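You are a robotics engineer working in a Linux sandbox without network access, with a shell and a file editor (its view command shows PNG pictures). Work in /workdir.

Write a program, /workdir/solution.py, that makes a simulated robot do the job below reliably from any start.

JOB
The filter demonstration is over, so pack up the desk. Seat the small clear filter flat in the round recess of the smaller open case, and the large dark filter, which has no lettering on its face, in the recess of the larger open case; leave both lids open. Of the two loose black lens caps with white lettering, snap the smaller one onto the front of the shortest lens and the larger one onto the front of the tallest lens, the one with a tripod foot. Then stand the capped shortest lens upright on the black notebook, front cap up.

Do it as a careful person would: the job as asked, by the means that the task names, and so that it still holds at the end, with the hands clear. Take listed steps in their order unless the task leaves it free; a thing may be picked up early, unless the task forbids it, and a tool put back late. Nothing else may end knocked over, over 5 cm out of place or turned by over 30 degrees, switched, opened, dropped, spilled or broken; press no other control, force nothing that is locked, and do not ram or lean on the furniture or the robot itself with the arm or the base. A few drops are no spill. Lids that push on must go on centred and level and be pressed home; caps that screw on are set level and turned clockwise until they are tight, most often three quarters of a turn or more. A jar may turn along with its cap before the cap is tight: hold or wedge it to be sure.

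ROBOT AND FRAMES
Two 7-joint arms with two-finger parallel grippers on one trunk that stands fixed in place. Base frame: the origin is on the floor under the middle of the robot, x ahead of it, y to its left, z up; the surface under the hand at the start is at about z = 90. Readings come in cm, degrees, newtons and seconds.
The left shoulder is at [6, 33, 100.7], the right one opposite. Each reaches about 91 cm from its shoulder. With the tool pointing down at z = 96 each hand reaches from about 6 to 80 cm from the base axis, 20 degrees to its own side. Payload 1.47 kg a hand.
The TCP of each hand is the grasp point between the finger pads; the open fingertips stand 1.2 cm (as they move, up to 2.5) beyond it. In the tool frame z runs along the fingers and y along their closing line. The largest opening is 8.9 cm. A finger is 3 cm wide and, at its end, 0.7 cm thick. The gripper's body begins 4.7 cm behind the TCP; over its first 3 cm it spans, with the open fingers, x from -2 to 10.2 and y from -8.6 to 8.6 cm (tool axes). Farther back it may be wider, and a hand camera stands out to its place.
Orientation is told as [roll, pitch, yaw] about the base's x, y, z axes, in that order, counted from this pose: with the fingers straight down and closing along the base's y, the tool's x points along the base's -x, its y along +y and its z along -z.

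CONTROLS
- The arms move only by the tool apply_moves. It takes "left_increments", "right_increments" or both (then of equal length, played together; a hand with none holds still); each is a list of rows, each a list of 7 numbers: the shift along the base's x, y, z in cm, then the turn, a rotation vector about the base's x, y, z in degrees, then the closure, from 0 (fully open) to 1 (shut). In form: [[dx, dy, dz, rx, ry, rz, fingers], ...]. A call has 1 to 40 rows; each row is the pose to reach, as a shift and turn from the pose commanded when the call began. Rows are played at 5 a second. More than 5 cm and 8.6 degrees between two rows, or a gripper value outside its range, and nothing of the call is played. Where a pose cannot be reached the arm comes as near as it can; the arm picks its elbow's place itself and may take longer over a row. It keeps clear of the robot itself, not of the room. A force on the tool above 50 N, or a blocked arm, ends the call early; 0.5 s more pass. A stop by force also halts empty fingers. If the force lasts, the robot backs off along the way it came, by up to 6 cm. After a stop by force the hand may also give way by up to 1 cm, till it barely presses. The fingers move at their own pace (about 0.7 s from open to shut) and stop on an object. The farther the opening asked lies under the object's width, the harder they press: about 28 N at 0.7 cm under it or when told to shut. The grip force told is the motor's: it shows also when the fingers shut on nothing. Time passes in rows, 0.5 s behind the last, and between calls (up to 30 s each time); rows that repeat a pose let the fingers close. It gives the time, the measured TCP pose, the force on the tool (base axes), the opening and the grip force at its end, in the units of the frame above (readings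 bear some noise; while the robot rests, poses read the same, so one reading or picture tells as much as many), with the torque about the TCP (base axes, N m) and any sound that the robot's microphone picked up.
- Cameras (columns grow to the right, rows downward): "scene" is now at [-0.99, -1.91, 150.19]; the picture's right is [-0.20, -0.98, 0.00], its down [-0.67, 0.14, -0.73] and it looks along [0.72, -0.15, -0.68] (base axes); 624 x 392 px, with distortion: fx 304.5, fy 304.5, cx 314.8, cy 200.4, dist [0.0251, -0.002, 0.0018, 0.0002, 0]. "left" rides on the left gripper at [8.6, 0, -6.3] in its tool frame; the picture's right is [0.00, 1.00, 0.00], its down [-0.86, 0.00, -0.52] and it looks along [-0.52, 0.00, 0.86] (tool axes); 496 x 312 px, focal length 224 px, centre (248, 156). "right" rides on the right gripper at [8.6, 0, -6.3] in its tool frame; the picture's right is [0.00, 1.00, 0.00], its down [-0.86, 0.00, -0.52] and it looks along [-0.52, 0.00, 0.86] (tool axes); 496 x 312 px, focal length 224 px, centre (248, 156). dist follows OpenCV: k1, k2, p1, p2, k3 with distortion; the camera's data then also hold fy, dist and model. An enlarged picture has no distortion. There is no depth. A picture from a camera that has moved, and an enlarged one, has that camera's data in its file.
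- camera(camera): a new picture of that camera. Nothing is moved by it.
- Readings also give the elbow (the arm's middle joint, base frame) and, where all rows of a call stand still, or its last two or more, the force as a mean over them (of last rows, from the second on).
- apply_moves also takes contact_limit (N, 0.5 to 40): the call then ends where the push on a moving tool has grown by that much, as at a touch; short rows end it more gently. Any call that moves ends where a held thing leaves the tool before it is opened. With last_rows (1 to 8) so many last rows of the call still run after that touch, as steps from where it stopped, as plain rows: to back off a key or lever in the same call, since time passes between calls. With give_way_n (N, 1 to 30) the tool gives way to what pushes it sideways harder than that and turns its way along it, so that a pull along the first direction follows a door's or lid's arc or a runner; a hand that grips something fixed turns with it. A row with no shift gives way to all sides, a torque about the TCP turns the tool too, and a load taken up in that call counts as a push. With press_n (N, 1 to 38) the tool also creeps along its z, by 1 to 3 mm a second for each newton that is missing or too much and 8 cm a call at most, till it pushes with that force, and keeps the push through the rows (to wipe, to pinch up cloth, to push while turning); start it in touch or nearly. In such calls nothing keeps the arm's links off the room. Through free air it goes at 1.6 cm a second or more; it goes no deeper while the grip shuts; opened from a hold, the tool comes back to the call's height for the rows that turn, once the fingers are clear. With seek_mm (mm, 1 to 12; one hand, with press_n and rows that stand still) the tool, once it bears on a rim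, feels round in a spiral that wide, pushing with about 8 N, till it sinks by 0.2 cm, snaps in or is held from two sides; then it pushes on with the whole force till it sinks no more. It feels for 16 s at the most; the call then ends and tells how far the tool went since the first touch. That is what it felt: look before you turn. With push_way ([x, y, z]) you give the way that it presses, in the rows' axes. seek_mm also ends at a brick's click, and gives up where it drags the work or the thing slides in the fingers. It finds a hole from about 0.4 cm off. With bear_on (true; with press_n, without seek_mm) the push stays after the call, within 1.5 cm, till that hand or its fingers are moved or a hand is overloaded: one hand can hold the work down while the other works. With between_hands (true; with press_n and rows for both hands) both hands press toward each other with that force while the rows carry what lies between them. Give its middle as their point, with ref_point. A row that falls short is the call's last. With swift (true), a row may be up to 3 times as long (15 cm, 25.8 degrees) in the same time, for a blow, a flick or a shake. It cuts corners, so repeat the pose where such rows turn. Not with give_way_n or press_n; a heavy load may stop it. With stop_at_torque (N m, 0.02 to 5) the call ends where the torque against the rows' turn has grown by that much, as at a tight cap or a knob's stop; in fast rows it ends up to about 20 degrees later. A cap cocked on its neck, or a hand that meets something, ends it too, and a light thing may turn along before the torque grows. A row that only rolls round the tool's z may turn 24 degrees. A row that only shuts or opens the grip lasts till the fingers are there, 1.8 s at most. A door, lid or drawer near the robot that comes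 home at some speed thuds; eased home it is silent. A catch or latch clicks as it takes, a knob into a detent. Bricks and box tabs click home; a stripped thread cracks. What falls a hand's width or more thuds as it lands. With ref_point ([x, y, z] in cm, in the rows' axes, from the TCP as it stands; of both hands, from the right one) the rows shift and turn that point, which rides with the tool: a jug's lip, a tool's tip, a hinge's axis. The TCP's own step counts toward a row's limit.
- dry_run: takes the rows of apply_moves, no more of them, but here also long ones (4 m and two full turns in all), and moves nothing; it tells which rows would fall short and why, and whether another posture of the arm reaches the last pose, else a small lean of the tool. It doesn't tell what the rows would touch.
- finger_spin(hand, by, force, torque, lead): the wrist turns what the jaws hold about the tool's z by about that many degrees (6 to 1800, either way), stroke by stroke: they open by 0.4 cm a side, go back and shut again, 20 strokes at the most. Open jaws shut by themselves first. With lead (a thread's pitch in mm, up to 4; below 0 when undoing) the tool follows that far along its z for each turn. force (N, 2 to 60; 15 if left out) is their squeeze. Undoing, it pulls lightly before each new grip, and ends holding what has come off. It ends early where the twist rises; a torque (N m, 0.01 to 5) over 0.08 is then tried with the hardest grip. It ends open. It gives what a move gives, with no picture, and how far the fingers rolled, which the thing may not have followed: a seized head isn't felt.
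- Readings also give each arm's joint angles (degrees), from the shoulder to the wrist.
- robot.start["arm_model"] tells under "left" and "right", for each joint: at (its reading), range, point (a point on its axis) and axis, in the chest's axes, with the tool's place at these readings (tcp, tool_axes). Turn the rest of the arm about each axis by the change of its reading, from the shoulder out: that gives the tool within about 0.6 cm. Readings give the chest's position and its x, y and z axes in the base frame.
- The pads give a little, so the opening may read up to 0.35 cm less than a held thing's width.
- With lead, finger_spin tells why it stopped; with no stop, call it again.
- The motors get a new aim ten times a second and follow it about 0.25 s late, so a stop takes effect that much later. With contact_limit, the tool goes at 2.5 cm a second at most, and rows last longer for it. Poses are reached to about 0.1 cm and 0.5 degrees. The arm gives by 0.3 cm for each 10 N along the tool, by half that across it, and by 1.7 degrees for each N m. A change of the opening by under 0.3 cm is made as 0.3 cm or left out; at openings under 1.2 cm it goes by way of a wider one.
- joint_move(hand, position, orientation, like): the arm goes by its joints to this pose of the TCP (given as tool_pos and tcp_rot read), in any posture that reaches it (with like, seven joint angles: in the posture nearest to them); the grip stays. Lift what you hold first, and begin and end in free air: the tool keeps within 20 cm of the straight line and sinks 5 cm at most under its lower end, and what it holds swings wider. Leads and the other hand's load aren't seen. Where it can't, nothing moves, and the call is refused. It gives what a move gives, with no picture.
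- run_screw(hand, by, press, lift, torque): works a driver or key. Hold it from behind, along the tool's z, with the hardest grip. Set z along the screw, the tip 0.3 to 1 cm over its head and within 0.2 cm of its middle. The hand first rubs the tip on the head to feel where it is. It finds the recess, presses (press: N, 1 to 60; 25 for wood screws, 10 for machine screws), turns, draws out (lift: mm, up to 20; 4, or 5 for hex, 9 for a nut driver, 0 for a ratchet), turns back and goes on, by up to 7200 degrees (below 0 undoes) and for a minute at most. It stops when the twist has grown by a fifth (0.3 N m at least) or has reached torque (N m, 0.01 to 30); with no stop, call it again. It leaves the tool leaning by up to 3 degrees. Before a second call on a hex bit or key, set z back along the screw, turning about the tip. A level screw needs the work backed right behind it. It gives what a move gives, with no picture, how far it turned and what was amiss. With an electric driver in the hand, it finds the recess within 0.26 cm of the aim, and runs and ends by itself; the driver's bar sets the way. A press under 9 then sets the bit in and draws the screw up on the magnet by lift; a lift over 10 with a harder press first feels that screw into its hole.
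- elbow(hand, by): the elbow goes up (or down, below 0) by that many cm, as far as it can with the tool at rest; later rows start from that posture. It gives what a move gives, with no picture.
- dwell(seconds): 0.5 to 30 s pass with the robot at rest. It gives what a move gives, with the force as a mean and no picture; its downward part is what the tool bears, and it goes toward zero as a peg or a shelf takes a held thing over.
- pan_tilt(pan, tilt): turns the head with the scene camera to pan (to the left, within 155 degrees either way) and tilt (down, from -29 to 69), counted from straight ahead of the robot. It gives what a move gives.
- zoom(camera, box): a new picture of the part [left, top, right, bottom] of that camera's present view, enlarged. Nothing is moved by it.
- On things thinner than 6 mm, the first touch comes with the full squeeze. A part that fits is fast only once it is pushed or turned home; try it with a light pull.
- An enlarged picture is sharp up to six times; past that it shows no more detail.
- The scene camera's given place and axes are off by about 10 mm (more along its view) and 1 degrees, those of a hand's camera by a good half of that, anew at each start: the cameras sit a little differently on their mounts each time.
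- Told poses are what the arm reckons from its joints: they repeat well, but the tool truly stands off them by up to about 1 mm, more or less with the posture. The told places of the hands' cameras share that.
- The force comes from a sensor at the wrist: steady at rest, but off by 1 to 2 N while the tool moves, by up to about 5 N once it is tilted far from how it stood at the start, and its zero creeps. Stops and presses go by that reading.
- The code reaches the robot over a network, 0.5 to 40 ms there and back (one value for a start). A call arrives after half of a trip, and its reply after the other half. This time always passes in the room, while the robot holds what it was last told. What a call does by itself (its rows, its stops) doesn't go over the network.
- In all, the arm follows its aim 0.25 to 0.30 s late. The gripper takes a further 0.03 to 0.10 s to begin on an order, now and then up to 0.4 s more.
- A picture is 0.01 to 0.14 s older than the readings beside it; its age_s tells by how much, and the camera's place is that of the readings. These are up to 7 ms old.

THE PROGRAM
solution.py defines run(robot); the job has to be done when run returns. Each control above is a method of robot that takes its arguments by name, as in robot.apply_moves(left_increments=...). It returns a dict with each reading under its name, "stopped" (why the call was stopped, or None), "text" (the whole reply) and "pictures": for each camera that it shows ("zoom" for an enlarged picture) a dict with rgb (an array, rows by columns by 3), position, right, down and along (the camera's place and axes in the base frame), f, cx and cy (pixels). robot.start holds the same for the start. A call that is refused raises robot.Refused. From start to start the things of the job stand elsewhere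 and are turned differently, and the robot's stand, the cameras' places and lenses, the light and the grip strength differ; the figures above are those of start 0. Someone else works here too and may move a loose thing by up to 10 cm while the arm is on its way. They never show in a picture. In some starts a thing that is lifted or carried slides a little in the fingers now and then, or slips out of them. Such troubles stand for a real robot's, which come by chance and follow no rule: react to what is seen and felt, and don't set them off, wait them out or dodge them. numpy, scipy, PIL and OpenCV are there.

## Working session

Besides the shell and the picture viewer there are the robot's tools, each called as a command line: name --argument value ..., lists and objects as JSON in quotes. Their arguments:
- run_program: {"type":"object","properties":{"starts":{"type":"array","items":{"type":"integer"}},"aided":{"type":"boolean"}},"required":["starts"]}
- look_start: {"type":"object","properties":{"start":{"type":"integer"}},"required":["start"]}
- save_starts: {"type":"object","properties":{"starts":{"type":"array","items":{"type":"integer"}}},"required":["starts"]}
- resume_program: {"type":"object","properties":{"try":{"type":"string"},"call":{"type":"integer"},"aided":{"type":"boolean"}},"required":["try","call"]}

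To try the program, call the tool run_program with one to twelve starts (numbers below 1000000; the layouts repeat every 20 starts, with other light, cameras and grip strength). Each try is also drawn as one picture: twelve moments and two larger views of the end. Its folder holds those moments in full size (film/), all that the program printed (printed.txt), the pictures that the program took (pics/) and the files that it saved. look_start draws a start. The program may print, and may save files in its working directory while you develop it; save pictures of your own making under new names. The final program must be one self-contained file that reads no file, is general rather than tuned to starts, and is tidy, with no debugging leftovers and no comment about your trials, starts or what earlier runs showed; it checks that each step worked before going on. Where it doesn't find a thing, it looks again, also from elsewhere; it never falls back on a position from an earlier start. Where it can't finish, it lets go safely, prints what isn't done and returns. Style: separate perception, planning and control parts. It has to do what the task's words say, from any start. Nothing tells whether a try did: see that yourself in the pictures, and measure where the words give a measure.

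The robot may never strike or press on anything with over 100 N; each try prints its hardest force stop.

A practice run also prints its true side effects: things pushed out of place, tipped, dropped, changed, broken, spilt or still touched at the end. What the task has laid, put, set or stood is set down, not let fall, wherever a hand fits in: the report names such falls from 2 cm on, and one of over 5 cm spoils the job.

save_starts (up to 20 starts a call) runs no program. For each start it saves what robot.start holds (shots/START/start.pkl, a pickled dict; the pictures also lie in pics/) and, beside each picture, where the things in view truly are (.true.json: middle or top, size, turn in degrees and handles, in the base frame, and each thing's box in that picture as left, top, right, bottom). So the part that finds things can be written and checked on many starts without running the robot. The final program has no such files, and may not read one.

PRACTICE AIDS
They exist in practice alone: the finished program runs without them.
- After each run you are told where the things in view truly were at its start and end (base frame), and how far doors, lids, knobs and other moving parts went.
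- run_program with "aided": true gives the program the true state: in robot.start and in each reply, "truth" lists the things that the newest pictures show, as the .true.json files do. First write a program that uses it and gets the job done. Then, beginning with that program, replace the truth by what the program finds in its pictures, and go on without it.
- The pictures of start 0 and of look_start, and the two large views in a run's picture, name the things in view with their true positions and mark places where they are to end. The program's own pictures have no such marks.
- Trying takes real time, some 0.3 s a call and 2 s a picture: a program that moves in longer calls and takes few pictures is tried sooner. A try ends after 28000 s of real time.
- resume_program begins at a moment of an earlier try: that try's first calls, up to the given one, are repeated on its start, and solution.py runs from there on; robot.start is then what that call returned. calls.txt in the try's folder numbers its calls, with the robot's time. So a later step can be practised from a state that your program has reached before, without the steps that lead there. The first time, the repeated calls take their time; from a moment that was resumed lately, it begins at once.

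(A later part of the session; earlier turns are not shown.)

```bash
cd /workdir; cat src/f_job.py; cat dev/runner.py
```

```text
# ======================================================================================
# The job
# ======================================================================================

class Job:
    ATTEMPTS = 16
    LOOKOUTS = ((-35, 45), (5, 45), (45, 45), (70, 30), (-10, 30), (-60, 33))
    LEANS, STEEP_LEANS = (0, 8, 14), (22, 30, 38)

    def __init__(self, robot):
        self.link, self.desk = Link(robot), (desk := Desk())
        self.filters = [(desk["clear filter"], desk["small case"]), (desk["dark filter"], desk["large case"])]
        self.caps = [(desk["small cap"], desk["short lens"]), (desk["large cap"], desk["tall lens"])]
        self.head = Camera(self.link, "scene")
        self.hands = [Hand(self.link, side, self.desk) for side in ("left", "right")]
        self.failures, self.bad_seats, self.ways_tried, self.troubled, self.reasons = 0, 0, [], False, {}

    # ---- finding and measuring ----

    def use(self, hand):
        """Only one hand works at a time; the other waits at its side."""
        for other in self.hands:
            if other is not hand:
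                other.park()
        return hand

    def hands_for(self, thing):
        return sorted(self.hands, key=lambda h: h.planner.distance(thing.at) + 5 * h.parked + 12 * (not h.calibrated))

    def look_with_head(self):
        self.use(None)
        view = self.head.zoom()
        for hand in self.hands:
            arm = hand.arm
            column = [(*(arm.kinematics.shoulder - drop * UP), 8.5) for drop in (0, 8, 16, 24)]
            view.cover(ball_hulls(np.vstack([arm.kinematics.link_balls(arm.joints),
                                             hand_balls(arm.pose, arm.gap)[::3], column])))
        self.desk.take_in(view, 3.5)

    def survey(self, *wanted):
        """Looks where missing things last were, then with the head, then with each hand from several places."""
        def missing():
            return [thing.name for thing in wanted if not thing.found]

        for thing in wanted:
            if thing.lost:
                self.use(self.hands_for(thing)[0]).overview(thing.at)
        if missing():
            self.look_with_head()
        for hand, (outward, farthest) in product(self.hands, self.LOOKOUTS):
            if missing():
                self.use(hand).overview(hand.direction(outward + (0, 14, -14)[self.failures % 3]), farthest)
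        if missing():
            raise Trouble("not found: " + ", ".join(missing()))

    def ready(self, hand):
        """Puts a hand to work once the lenses in its way are known.

        Its camera is calibrated the first time, and again when its pictures keep disagreeing with one another."""
        def effort(thing):
            distance = hand.planner.distance(thing.at)
            return abs(distance - 42) + 2 * max(distance - 62, 0) + 12 * hand.targets.count(thing)

        self.survey(self.desk["tall lens"], self.desk["short lens"])
        self.use(hand)
        low = [t for t in self.desk.standing() if t.shape.height < 1 and t.found and not self.desk.filled(t)]
        if low and (not hand.calibrated or hand.misfits >= 1):
            target = min(low, key=lambda t: effort(t) + {"large case": 0, "small case": 8}.get(t.name, 25))
            level = min(low, key=lambda t: effort(t) + 30 * (t.kind != "cap"))
            hand.overview(target.at)
            if not self.desk.felt:
                self.desk.set_height(hand.feel_desk(target.at))
            hand.calibrate(target, level)
        if not hand.calibrated:
            raise Trouble("there is nothing to calibrate a camera on")
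        return hand

    def measure(self, thing):
        self.survey(thing)
        first, second = self.hands_for(thing)
        hand = self.ready(second if self.failures % 3 == 2 and second.planner.distance(thing.at) < 68 else first)
        hand.overview(thing.at)
        if thing.kind != "book":
            thing.lost = thing.fallen and thing not in self.desk.seen
            hand.measure(thing)
        note("yaw", thing, thing.yaw, level=1)

    # ---- making ready ----

    def get_bearings(self):
        desk = self.desk
        things = [thing for thing in desk.things if thing.name not in ("spare lens", "clear filter")]
        self.survey(*things)
        for hand in self.hands:
            if any(hand is min(self.hands, key=lambda h: h.planner.distance(thing.at)) for thing in things):
                self.ready(hand)
        self.measure(desk["tall lens"])
        self.find_foot(desk["tall lens"])

    def find_foot(self, lens):
        """From above, a lens hides its tripod foot; it is looked at from all round till that has shown plainly."""
        hand = self.ready(self.hands_for(lens)[0])
        outward = bearing(lens.at - hand.arm.kinematics.shoulder)
        for turn in (180, 0, 130, -130, 50, -50):
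            if lens.foot_votes.max() < 1.5 * FOOT_KNOWN:
                hand.overview(lens.at + 13 * heading(outward + turn))

    def take(self, thing, stations, leans=LEANS):
        """Picks a thing up with the hand that has the best station, upright if it can; None if there is none.

        A way that has failed three times in this step, and not by chance, makes room for another."""
        for patience, size in product((3, np.inf), leans):
            options = [(station.merit - 0.3 * hand.parked - (not hand.calibrated), hand, station)
                       for hand, lean in product(self.hands, {-size, size})
                       if self.ways_tried.count((hand, lean)) < patience and (station := stations(hand.planner, lean))]
            if options:
                _, hand, station = max(options, key=lambda option: option[0])
                self.ways_tried.append((hand, station.grip.lean))
                note("plan", thing.name, hand.side, station, level=1)
                self.ready(hand).pick(thing, station)
                return hand
        return None

    def take_anyhow(self, thing):
        hand = self.take(thing, lambda planner, lean: planner.pick_station(thing, lean), self.LEANS + self.STEEP_LEANS)
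        if not hand:
            raise Trouble(f"neither hand can take the {thing.name}")
        return hand

    def turn_over(self, cap):
        """Passes a cap from one hand to the other, which lays it down the other way up."""
        meeting = np.array([42.0, 0.0, self.desk.height + 36])
        self.look_with_head()
        giver, near = self.take_anyhow(cap), (meeting + cap.at) / 2
        taker = next(hand for hand in self.hands if hand is not giver)
        taker.take_over(giver, meeting)
        giver.turn_upright()
        taker.turn_upright()
        self.use(taker).put_down(near)

    def lay_flat(self, thing):
        """Measures a thing; one that lies face down or loose on something else is first laid on the bare desk."""
        for base in landing_places(self.desk, thing) if thing.fallen else ():
            hand = self.use(self.hands_for(base)[0])
            hand.overview(base.at)
            if hand.take_off(thing, base):
                if thing.host:
                    return
                hand.put_down(thing.at)
                break
        self.measure(thing)
        if thing.face_down:
            self.turn_over(thing)
            self.measure(thing)
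        elif not self.desk.lies_flat(thing):
            self.take_anyhow(thing).put_down(thing.at)
            self.measure(thing)
        thing.fell_from = None

    def free_cases(self):
        """Slides empty cases a little where they lie on one another or leave the hand no room.

        The upper one goes first, since the lower one would carry it along."""
        pairs, planners = [pair for pair in self.filters if not pair[0].host], [hand.planner for hand in self.hands]
        for slides_made in range(5):
            for _, case in pairs:
                expected, case.doubt = case.at, max(case.doubt, 1.0)
                self.measure(case)
                if slides_made:
                    case.slid = case.slid + flat(case.at - expected)
            slides = [(gain + 10 * case.at[2], case, shift) for disc, case in pairs
                      for gain, shift in helpful_slides(self.desk, planners, case, disc)[:6]]
            for _, case, shift in sorted(slides, key=lambda slide: -slide[0]):
                options = [(hand, station) for hand in self.hands
                           if (station := hand.planner.slide_station(case, shift))]
                if options:
                    hand, station = max(options, key=lambda option: option[1].merit - abs(option[1].grip.lean) / 15)
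                    note("slide", case, shift.round(1), case.slid.round(1), hand.side, station)
                    self.ready(hand).slide(case, station, shift)
                    break
            else:
                return

    # ---- the steps ----

    def fetch(self, thing, host):
        """Brings a thing down onto its host; gives the hand that holds it there."""
        if self.failures and host.kind == "case":
            self.free_cases()
        self.measure(host)
        self.lay_flat(thing)
        hand = self.take(thing, lambda planner, lean: planner.transfer(thing, host, lean))
        if not hand:
            way = flat(host.at - thing.at)
            self.take_anyhow(thing).put_down(thing.at + min(15, norm(way)) * unit(way))
            raise Trouble(f"neither hand could take the {thing.name} straight to the {host.name}")
        hand.lower_onto(host, hand.carry_to(host))
        return hand

    def put(self, thing, host):
        """Sets a thing on its host and finishes it there; where that fails, it counts as fallen."""
        if thing.fallen:
            self.lay_flat(thing)
        if thing.host is host:
            return
        hand = self.fetch(thing, host)
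        hand.let_go(host)
        try:
            {"case": self.check_seat, "lens": self.snap_on, "book": self.check_stand}[host.kind](hand, thing, host)
        except Trouble:
            if not thing.held:
                self.desk.lose(thing, thing.at)
            raise
        hand.draw_back()

    def check_seat(self, hand, disc, case):
        if hand.feel_riding(disc, case) > 0.06 + 0.02 * self.bad_seats:
            self.bad_seats += 1
            hand.take_back(disc)
            raise Trouble(f"the {disc.name} did not lie flat in its recess")

    def snap_on(self, hand, cap, lens):
        if not hand.snap(cap, lens):
            hand.take_back(cap)
        if hand.held:
            raise Trouble(f"the {cap.name} did not snap on")

    def check_stand(self, hand, lens, book):
        hand.draw_back()
        met = hand.feel_height(flat(lens.at) + (book.top[2] + lens.shape.height + CAP_HEIGHT) * UP, UP, TOUCH_GAP)
        note("lens top", met)
        if met is None or not -0.25 < met < 0.5:
            raise Trouble(f"the {lens.name} does not stand capped on the {book.name}")

    def attempt(self, step, *things):
        """Repeats a step till it works; after any trouble the hands are freed and things are looked at anew."""
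        self.failures, self.bad_seats, self.ways_tried = 0, 0, []
        while self.failures < self.ATTEMPTS:
            ways_before = list(self.ways_tried)
            try:
                for hand in self.hands if self.troubled else ():
                    hand.come_free()
                self.troubled = False
                step(*things)
                return
            except Trouble as trouble:
                note("TROUBLE", trouble, level=1)
                self.reasons[things[0] if things else None] = trouble
                self.failures, self.troubled = self.failures + 1, True
                if isinstance(trouble, (Slipped, Moved)):
                    self.ways_tried = ways_before

    def do(self):
        desk, last = self.desk, (self.desk["short lens"], self.desk["notebook"])
        self.attempt(self.get_bearings)
        for name in ("large cap", "small cap", "dark filter"):
            self.attempt(self.lay_flat, desk[name])
        self.attempt(self.free_cases)
        for pair in self.filters + self.caps:
            self.attempt(self.put, *pair)
        if desk["small cap"].host:
            self.attempt(self.put, *last)
        self.attempt(self.use, None)
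        for thing, host in self.filters + self.caps + [last]:
            if thing.host is not host:
                print(f"Not done: putting the {thing.name} on the {host.name}; {self.reasons.get(thing, 'not begun')}.")


def run(robot):
    Job(robot).do()
import sys; sys.path.insert(0,'/workdir/dev')
from trace_run import traced
def run(robot): traced(robot)
```

```bash
cd /workdir; awk 'NR>=700' runs/065_start2008/calls.txt | awk '{printf "%s:%s:%s  ", $1,$2,substr($4,1,5)} END{print ""}'; ls runs/065_start2008/pics | tail -50 | tr '\n' ' '; cp dev/runner.py solution.py
```

```text
700:1121.7:apply  701:1122.6:apply  702:1123.4:apply  703:1125.0:apply  704:1125.9:apply  705:1126.7:apply  706:1127.6:apply  707:1128.4:apply  708:1129.1:apply  709:1129.9:apply  710:1131.0:apply  711:1132.4:apply  712:1133.7:apply  713:1134.5:apply  714:1137.9:apply  715:1139.5:apply  716:1141.0:apply  717:1142.6:apply  718:1144.1:apply  719:1145.7:apply  720:1147.2:apply  721:1148.8:apply  722:1150.3:apply  723:1151.9:apply  724:1153.5:apply  725:1154.6:apply  726:1155.5:apply  727:1156.5:apply  728:1159.3:apply  729:1161.7:joint  730:1163.7:joint  731:1164.6:apply  732:1167.1:joint  733:1169.6:joint  734:1169.6:zoom  735:1173.5:apply  736:1173.5:zoom  737:1178.1:apply  738:1178.9:apply  739:1178.9:zoom  740:1181.0:apply  741:1181.9:apply  742:1183.9:joint  743:1183.9:zoom  744:1186.0:joint  745:1188.8:apply  746:1188.8:zoom  747:1193.4:apply  748:1195.8:apply  749:1195.8:zoom  750:1196.9:apply  751:1201.5:apply  752:1203.3:apply  753:1203.3:zoom  754:1204.3:apply  755:1206.1:apply  756:1207.2:apply  757:1211.7:apply  758:1212.4:apply  759:1213.6:apply  760:1215.4:apply  761:1216.3:apply  762:1218.9:apply  763:1219.9:apply  764:1222.0:apply  765:1223.2:apply  766:1224.6:joint  767:1224.6:zoom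  768:1225.7:apply  769:1227.5:apply  770:1228.2:joint  771:1228.2:zoom  772:1229.3:apply  773:1231.0:apply  774:1231.8:joint  775:1231.8:zoom  776:1232.8:apply  777:1234.6:apply  778:1235.4:joint  779:1235.4:zoom  780:1236.4:apply  781:1238.2:apply  782:1239.0:joint  783:1239.0:zoom  784:1240.0:apply  785:1241.8:apply  786:1242.6:joint  787:1242.6:zoom  788:1243.6:apply  789:1245.4:apply  790:1246.2:joint  791:1246.2:zoom  792:1247.2:apply  793:1249.0:apply  794:1249.8:joint  795:1249.8:zoom  796:1250.8:apply  797:1252.6:apply  798:1253.4:joint  799:1253.4:zoom  800:1254.5:apply  801:1256.3:apply  802:1257.0:joint  803:1257.0:zoom  804:1258.1:apply  805:1259.9:apply  806:1260.6:joint  807:1260.7:zoom  808:1261.7:apply  809:1263.5:apply  810:1264.3:joint  811:1264.3:zoom  812:1265.4:apply  813:1267.2:apply  814:1268.0:joint  815:1268.0:zoom  816:1269.0:apply  817:1270.9:apply  818:1271.7:joint  819:1271.7:zoom  820:1272.8:apply  821:1274.6:apply  822:1275.4:joint  823:1275.4:zoom  824:1276.5:apply  825:1279.8:joint  826:1281.5:joint  827:1282.9:apply  828:1285.3:joint  829:1287.6:joint  830:1287.7:zoom  831:1288.7:apply  832:1290.7:joint  833:1290.7:zoom  834:1292.8:joint  835:1295.7:apply  836:1295.7:zoom  837:1301.1:apply  838:1301.9:apply  839:1301.9:zoom  840:1303.2:apply  841:1306.4:apply  842:1306.4:zoom  843:1307.4:apply  844:1309.1:apply  845:1309.9:apply  846:1314.4:apply  847:1316.2:apply  848:1316.9:apply  849:1318.1:apply  850:1319.2:apply  851:1320.2:apply  852:1322.8:apply  853:1322.8:zoom  854:1323.6:apply  855:1327.8:apply  856:1329.0:apply  857:1329.9:apply  858:1330.9:apply  859:1332.0:apply  860:1333.4:apply  861:1334.1:apply  862:1337.6:apply  863:1338.8:apply  864:1339.7:apply  865:1340.7:apply  866:1343.5:apply  867:1345.5:joint  868:1347.9:joint  
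802_zoom.json 802_zoom.png 805_zoom.json 805_zoom.png 808_zoom.json 808_zoom.png 813_zoom.json 813_zoom.png 827_zoom.json 827_zoom.png 831_zoom.json 831_zoom.png 835_zoom.json 835_zoom.png 839_zoom.json 839_zoom.png 843_zoom.json 843_zoom.png 847_zoom.json 847_zoom.png 851_zoom.json 851_zoom.png 855_zoom.json 855_zoom.png 859_zoom.json 859_zoom.png 863_zoom.json 863_zoom.png 867_zoom.json 867_zoom.png 871_zoom.json 871_zoom.png 876_zoom.json 876_zoom.png 880_zoom.json 880_zoom.png 884_zoom.json 884_zoom.png 891_zoom.json 891_zoom.png 894_zoom.json 894_zoom.png 897_zoom.json 897_zoom.png 900_zoom.json 900_zoom.png 903_zoom.json 903_zoom.png 914_zoom.json 914_zoom.png 
```

run_program --starts '[2008]' --aided true

```text
start 2008: the program ran to its end; ended at 1029 s after 655 calls; force stops 0; side effects: none; picture: runs/066_start2008/film.png
truly, at the start (base frame, cm): 58mm UV filter middle [38.0, 14.7, 90.3], turned 99.0 degrees; 58mm UV filter case top [67.1, 19.5, 90.3], turned 164.0 degrees; 77mm polarizing filter middle [34.0, -3.0, 90.2], turned -90.0 degrees; 77mm polarizing filter case top [49.0, -3.0, 90.3], turned 90.0 degrees; standard prime lens middle [43.0, -16.0, 93.6], turned -90.0 degrees; telephoto zoom lens middle [47.0, 25.0, 101.5], turned -90.0 degrees; standard prime rear cap middle [43.0, -16.0, 90.7], turned -90.0 degrees; notebook middle [47.0, -33.0, 90.6], turned -90.0 degrees; telephoto lens focus ring middle [47.0, 25.0, 107.3], turned to 0.0 degrees (shut 0.0, open 110.0); telephoto lens zoom ring middle [47.0, 25.0, 102.5], turned to 0.0 degrees (shut 0.0, open 80.0); tripod collar middle [47.0, 23.6, 97.2], turned to 0.0 degrees (shut 0.0, open 90.0); standard lens focus ring middle [43.0, -16.0, 94.9], turned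 to 0.0 degrees (shut 0.0, open 110.0); telephoto zoom front cap middle [33.0, 25.0, 90.4], turned -90.0 degrees; standard prime front cap middle [32.0, -19.0, 90.4], turned -90.0 degrees; telephoto zoom rear cap middle [47.0, 25.0, 90.7], turned -90.0 degrees; 77mm polarizer ring middle [34.0, -3.0, 90.6], turned to -0.0 degrees (shut 0.0, open 360.0)
truly, at the end (base frame, cm): 58mm UV filter middle [67.3, 19.6, 90.7], turned 97.0 degrees; 58mm UV filter case top [67.2, 19.6, 90.3], turned 164.0 degrees; 77mm polarizing filter middle [49.0, -2.9, 90.5], turned -59.0 degrees; 77mm polarizing filter case top [49.0, -2.9, 90.3], turned 90.0 degrees; standard prime lens middle [46.9, -33.0, 94.9], turned -95.0 degrees; telephoto zoom lens middle [47.1, 25.0, 101.5], turned -90.0 degrees; standard prime rear cap middle [46.9, -33.0, 92.0], turned -95.0 degrees; notebook middle [47.0, -33.0, 90.6], turned -90.0 degrees
truly, parts that move: telephoto lens focus ring turns from 0 (shut) to 110 (open) degrees: 0 at the start, 0 to 0 on the way, 0 at the end; telephoto lens zoom ring turns from 0 (shut) to 80 (open) degrees: 0 at the start, 0 to 0 on the way, 0 at the end; tripod collar turns from 0 (shut) to 90 (open) degrees: 0 at the start, 0 to 0 on the way, 0 at the end; standard lens focus ring turns from 0 (shut) to 110 (open) degrees: 0 at the start, 0 to 0 on the way, 0 at the end; 77mm polarizer ring turns from 0 (shut) to 360 (open) degrees: -0 at the start, -0.4 to -0 on the way, -0.4 at the end; 77mm polarizing filter case lid turns from 0 (shut) to 175 (open) degrees: 175 at the start, 175 to 175 on the way, 175 at the end; 58mm neutral density filter case lid turns from 0 (shut) to 175 (open) degrees: -0 at the start, -0 to -0 on the way, -0 at the end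; 58mm polarizing filter case lid turns from 0 (shut) to 175 (open) degrees: -0 at the start, -0 to -0 on the way, -0 at the end
cpu 17 pics 105
```

```bash
cd /workdir; cut -c1-220 runs/066_start2008/trace.txt | grep -v -E '^\S+\s+(press|desk touch|touch down|true in hand)' | head -120
```

```text
12s #1 seen short lens 1.00 [ 40.82 -16.32  90.  ] 0 MOVED
12s #1 seen large cap 1.00 [31.19 24.01 90.  ] 0 MOVED
12s #1 seen small cap 1.00 [ 30.11 -19.32  90.  ] 0 MOVED
12s #1 seen clear filter 1.00 [35.98 13.83 90.  ] 0 MOVED
12s #1 seen dark filter 0.96 [32.13 -3.5  90.  ] 0 MOVED
12s #1 seen large case 0.89 [46.62 -3.6  90.32] 0 MOVED
12s #1 foot 267.00 0.30 267.00 0.30
12s #1 seen tall lens 0.80 [44.33 23.55 90.  ] 267 MOVED
12s #1 seen notebook 0.79 [ 44.67 -33.23  90.  ] 0 MOVED
12s #1 seen small case 0.58 [63.81 18.1  90.32] 74 MOVED
21s #2 foot 270.00 0.23 54.00 0.00
21s #2 seen tall lens 0.29 [46.09 23.27 90.  ] 270 
21s #2 seen large case 0.99 [48.64 -3.24 90.32] 0 
21s #2 seen small case 1.00 [66.72 19.33 90.32] 74 
21s #2 seen short lens 0.90 [ 42.68 -16.26  90.  ] 0 
21s #2 seen large cap 1.00 [32.53 24.89 90.  ] 0 
21s #2 seen dark filter 1.00 [33.59 -3.26 90.  ] 0 
21s #2 seen small cap 1.00 [ 31.6  -19.35  90.  ] 0 
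21s #2 seen clear filter 0.71 [37.58 14.53 90.  ] 0 
23s #2 go left [((37.9), (1.3), (123.0), 185), ((42.0), (-2.7), (123.0), 185), ((52.6), (-13.2), (97.9), 185)]
29s #2 settled 0 [ 0.   -0.05 -0.09]
40s #2 desk felt [ 53. -13.  93.] -0.01
40s #2 go left [((52.7), (-13.3), (101.0), 185), ((52.6), (6.8), (101.0), 161), ((52.6), (6.8), (97.9), 161)]
46s #2 settled 0 [-0.03  0.03 -0.  ]
58s #2 desk felt [53.  7. 93.] 0.01
58s #2 desk height 90.00
58s #2 go left [((52.6), (6.8), (105.6), 161), ((50.5), (-2.6), (105.6), 20), ((50.5), (-2.6), (105.6), 20)]
64s #3 recognise large case [48.82 -2.72 90.52] 1.00 1.00
64s #3 go left [((50.5), (-2.6), (105.6), 20), ((50.5), (-2.6), (105.6), 20), ((50.5), (-2.6), (97.6), 20)]
66s #4 recognise large case [48.82 -2.72 90.52] 1.00 1.00
66s #4 go left [((50.5), (-2.6), (105.6), 20), ((47.1), (-1.9), (105.6), 140), ((47.1), (-1.9), (105.6), 140)]
72s #5 recognise large case [48.81 -3.28 90.52] 1.00 1.00
72s #5 go left [((47.1), (-1.9), (105.6), 140), ((47.1), (-1.9), (105.6), 140), ((47.1), (-1.9), (97.6), 140)]
74s #6 recognise large case [48.87 -3.32 90.52] 1.00 1.00
74s #6 go left [((47.1), (-1.9), (105.6), 140), ((48.3), (-5.2), (105.6), 260), ((48.3), (-5.2), (105.6), 260)]
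79s #7 recognise large case [49.32 -3.05 90.53] 1.00 1.00
79s #7 go left [((48.3), (-5.2), (105.6), 260), ((48.3), (-5.2), (105.6), 260), ((48.3), (-5.2), (97.6), 260)]
81s #8 recognise large case [49.36 -2.98 90.52] 1.00 1.00
81s #8 mount [-0.325  0.087  0.224  0.007 -0.001  0.001] large case [49.0 -3.0 t0 z90.0 y90.0] (0.00,-0.02,90.32 t0.2 s1.00 v1.00)
81s #8 go left [((43.8), (-1.2), (123.0), 260), ((39.4), (2.8), (123.0), 260), ((39.4), (2.8), (123.0), 260)]
95s #9 seen notebook 0.38 [ 47.21 -30.97  90.  ] 159 
95s #9 seen large case 0.96 [48.89 -3.46 90.32] 0 
95s #9 seen short lens 0.87 [ 42.9  -16.29  90.  ] 0 
95s #9 seen large cap 1.00 [33.19 24.41 90.  ] 0 
95s #9 seen dark filter 1.00 [34.   -3.35 90.  ] 0 
95s #9 seen small cap 0.96 [ 31.91 -19.22  90.  ] 0 
95s #9 seen clear filter 0.76 [38.1  14.15 90.  ] 0 
98s #9 go right [((42.1), (-6.1), (123.0), 95), ((46.4), (-2.8), (123.0), 95), ((48.8), (-1.0), (105.6), 95)]
101s #10 recognise large case [48.51 -2.92 90.05] 0.95 1.00
101s #10 go right [((48.8), (-1.0), (105.6), 95), ((48.8), (-1.0), (105.6), 95), ((48.8), (-1.0), (97.6), 95)]
103s #11 recognise large case [48.66 -2.77 89.82] 0.98 1.00
103s #11 go right [((48.8), (-1.0), (105.6), 95), ((47.4), (-4.2), (105.6), 215), ((47.4), (-4.2), (105.6), 215)]
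108s #12 recognise large case [48.99 -3.44 90.04] 1.00 1.00
108s #12 go right [((47.4), (-4.2), (105.6), 215), ((47.4), (-4.2), (105.6), 215), ((47.4), (-4.2), (97.6), 215)]
110s #13 recognise large case [49.04 -3.4  90.02] 1.00 1.00
110s #13 go right [((47.4), (-4.2), (105.6), 215), ((50.8), (-3.9), (105.6), 335), ((50.8), (-3.9), (105.6), 335)]
116s #14 recognise large case [49.2  -2.78 90.  ] 1.00 1.00
116s #14 go right [((50.8), (-3.9), (105.6), 335), ((50.8), (-3.9), (105.6), 335), ((50.8), (-3.9), (97.6), 335)]
118s #15 recognise large case [49.16 -2.75 90.01] 0.94 1.00
118s #15 mount [-0.352  0.178 -0.291  0.007 -0.001  0.   ] large case [49.0 -3.0 t0 z90.0 y90.0] (-0.09,-0.04,90.32 t0.1 s0.96 v1.00)
118s #15 go right [((48.3), (-5.5), (123.0), 335), ((43.7), (-8.5), (123.0), 335), ((43.7), (-8.5), (123.0), 335)]
132s #16 foot 270.00 0.84 270.00 0.61
132s #16 seen tall lens 0.93 [47.05 24.93 90.  ] 270 
132s #16 seen large case 1.00 [49.07 -3.15 90.32] 0 
132s #16 seen small case 1.00 [67.16 19.4  90.32] 74 
132s #16 seen short lens 0.98 [ 43.04 -16.3   90.  ] 0 
132s #16 seen large cap 1.00 [33.09 24.89 90.  ] 0 
132s #16 seen dark filter 1.00 [34.08 -3.13 90.  ] 0 
132s #16 seen small cap 1.00 [ 32.05 -19.2   90.  ] 0 
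132s #16 seen clear filter 0.97 [38.08 14.61 90.  ] 0 
132s #16 go left [((41.2), (24.5), (124.0), 166), ((46.4), (26.8), (124.0), 109), ((46.4), (26.8), (121.2), 109)]
136s #17 recognise tall lens [47.01 24.98 90.04] 0.89 1.00
136s #17 go left [((46.4), (26.8), (121.2), 109), ((45.7), (23.5), (121.2), 229), ((45.7), (23.5), (121.2), 229)]
141s #18 recognise tall lens [47.01 25.   90.06] 0.88 1.00
141s #18 measured tall lens [47.0 25.0 t0 z90.8 y-90.0] (-0.03,-0.02,90.04 t0.1 s0.88 v1.00) (0.00,-0.02,90.03 t0.0 s0.87 v1.00)
141s #18 yaw tall lens [47.0 25.0 t0 z90.8 y-90.0] 270.00
141s #18 go left [((45.7), (23.5), (123.0), 229), ((40.8), (24.6), (123.0), 229), ((40.8), (24.6), (123.0), 229)]
146s #19 foot 270.00 1.44 267.00 0.66
146s #19 seen tall lens 0.52 [46.95 24.93 90.  ] 270 
146s #19 seen large case 1.00 [49.03 -3.13 90.32] 0 
146s #19 seen short lens 0.72 [ 43.03 -16.37  90.  ] 0 
146s #19 seen large cap 1.00 [33.02 24.9  90.  ] 0 
146s #19 seen dark filter 1.00 [34.02 -3.12 90.  ] 0 
146s #19 seen clear filter 1.00 [38.01 14.62 90.  ] 0 
148s #20 foot 267.00 2.30 267.00 0.88
148s #20 seen tall lens 0.50 [47.   24.91 90.  ] 267 
148s #20 seen large case 1.00 [49.06 -3.15 90.32] 0 
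148s #20 seen short lens 0.93 [ 43.07 -16.31  90.  ] 0 
148s #20 seen large cap 1.00 [33.05 24.88 90.  ] 0 
148s #20 seen dark filter 1.00 [34.05 -3.15 90.  ] 0 
148s #20 seen small cap 1.00 [ 32.04 -19.19  90.  ] 0 
148s #20 seen clear filter 1.00 [38.05 14.61 90.  ] 0 
150s #20 go left [((31.3), (23.6), (123.0), 223), ((31.6), (23.5), (123.0), 223), ((31.6), (23.5), (99.7), 223)]
153s #21 recognise large cap [32.98 24.99 89.99] 1.00 1.00
153s #21 go left [((31.6), (23.5), (118.0), 223), ((32.5), (26.9), (118.0), 103), ((32.5), (26.9), (99.7), 103)]
160s #22 recognise large cap [32.98 25.03 89.87] 1.00 1.00
160s #22 measured large cap [33.0 25.0 t0 z90.0 y-90.0] (-0.02,-0.01,89.98 t1.0 s1.00 v1.00) (-0.01,-0.01,89.99 t0.0 s1.00 v1.00)
160s #22 yaw large cap [33.0 25.0 t0 z90.0 y-90.0] 0.00
160s #22 go left [((32.5), (26.9), (123.0), 103), ((32.3), (27.0), (123.0), 103), ((32.3), (27.0), (123.0), 103)]
173s #23 seen notebook 0.80 [ 46.92 -33.19  90.  ] 0 
173s #23 seen large case 0.93 [48.88 -3.17 90.32] 0 
173s #23 seen short lens 0.99 [ 42.77 -16.11  90.  ] 0 
173s #23 seen large cap 1.00 [33.11 24.93 90.  ] 0 
173s #23 seen dark filter 0.88 [33.92 -3.03 90.  ] 0 
173s #23 seen small cap 1.00 [ 31.87 -19.    90.  ] 0 
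173s #23 seen clear filter 0.98 [38.03 14.58 90.  ] 0 
176s #23 go right [((28.9), (-18.7), (123.0), 148), ((30.2), (-17.9), (123.0), 148), ((30.2), (-17.9), (99.7), 148)]
178s #24 recognise small cap [ 31.9  -19.03  90.03] 1.00 1.00
178s #24 go right [((30.2), (-17.9), (99.8), 148), ((31.8), (-21.0), (99.8), 268), ((31.8), (-21.0), (99.8), 268)]
184s #25 recognise small cap [ 31.89 -19.13  89.85] 0.99 1.00
184s #25 measured small cap [32.0 -19.0 t0 z90.0 y-90.0] (-0.11,-0.05,90.01 t2.7 s1.00 v1.00) (-0.10,-0.05,89.99 t0.0 s1.00 v1.00)
184s #25 yaw small cap [32.0 -19.0 t0 z90.0 y-90.0] 0.00
184s #25 go right [((31.8), (-21.0), (123.0), 268), ((30.5), (-21.6), (123.0), 268), ((30.5), (-21.6), (123.0), 268)]
189s #26 seen notebook 0.72 [ 46.72 -32.59  90.  ] 176 
189s #26 seen large case 0.99 [48.8  -3.12 90.32] 0 
189s #26 seen short lens 0.87 [ 42.7  -16.01  90.  ] 0 
189s #26 seen large cap 1.00 [33.02 24.93 90.  ] 0 
189s #26 seen dark filter 1.00 [33.85 -3.02 90.  ] 0 
189s #26 seen small cap 0.98 [ 31.79 -18.94  90.  ] 0 
189s #26 seen clear filter 0.90 [37.94 14.59 90.  ] 0 
```

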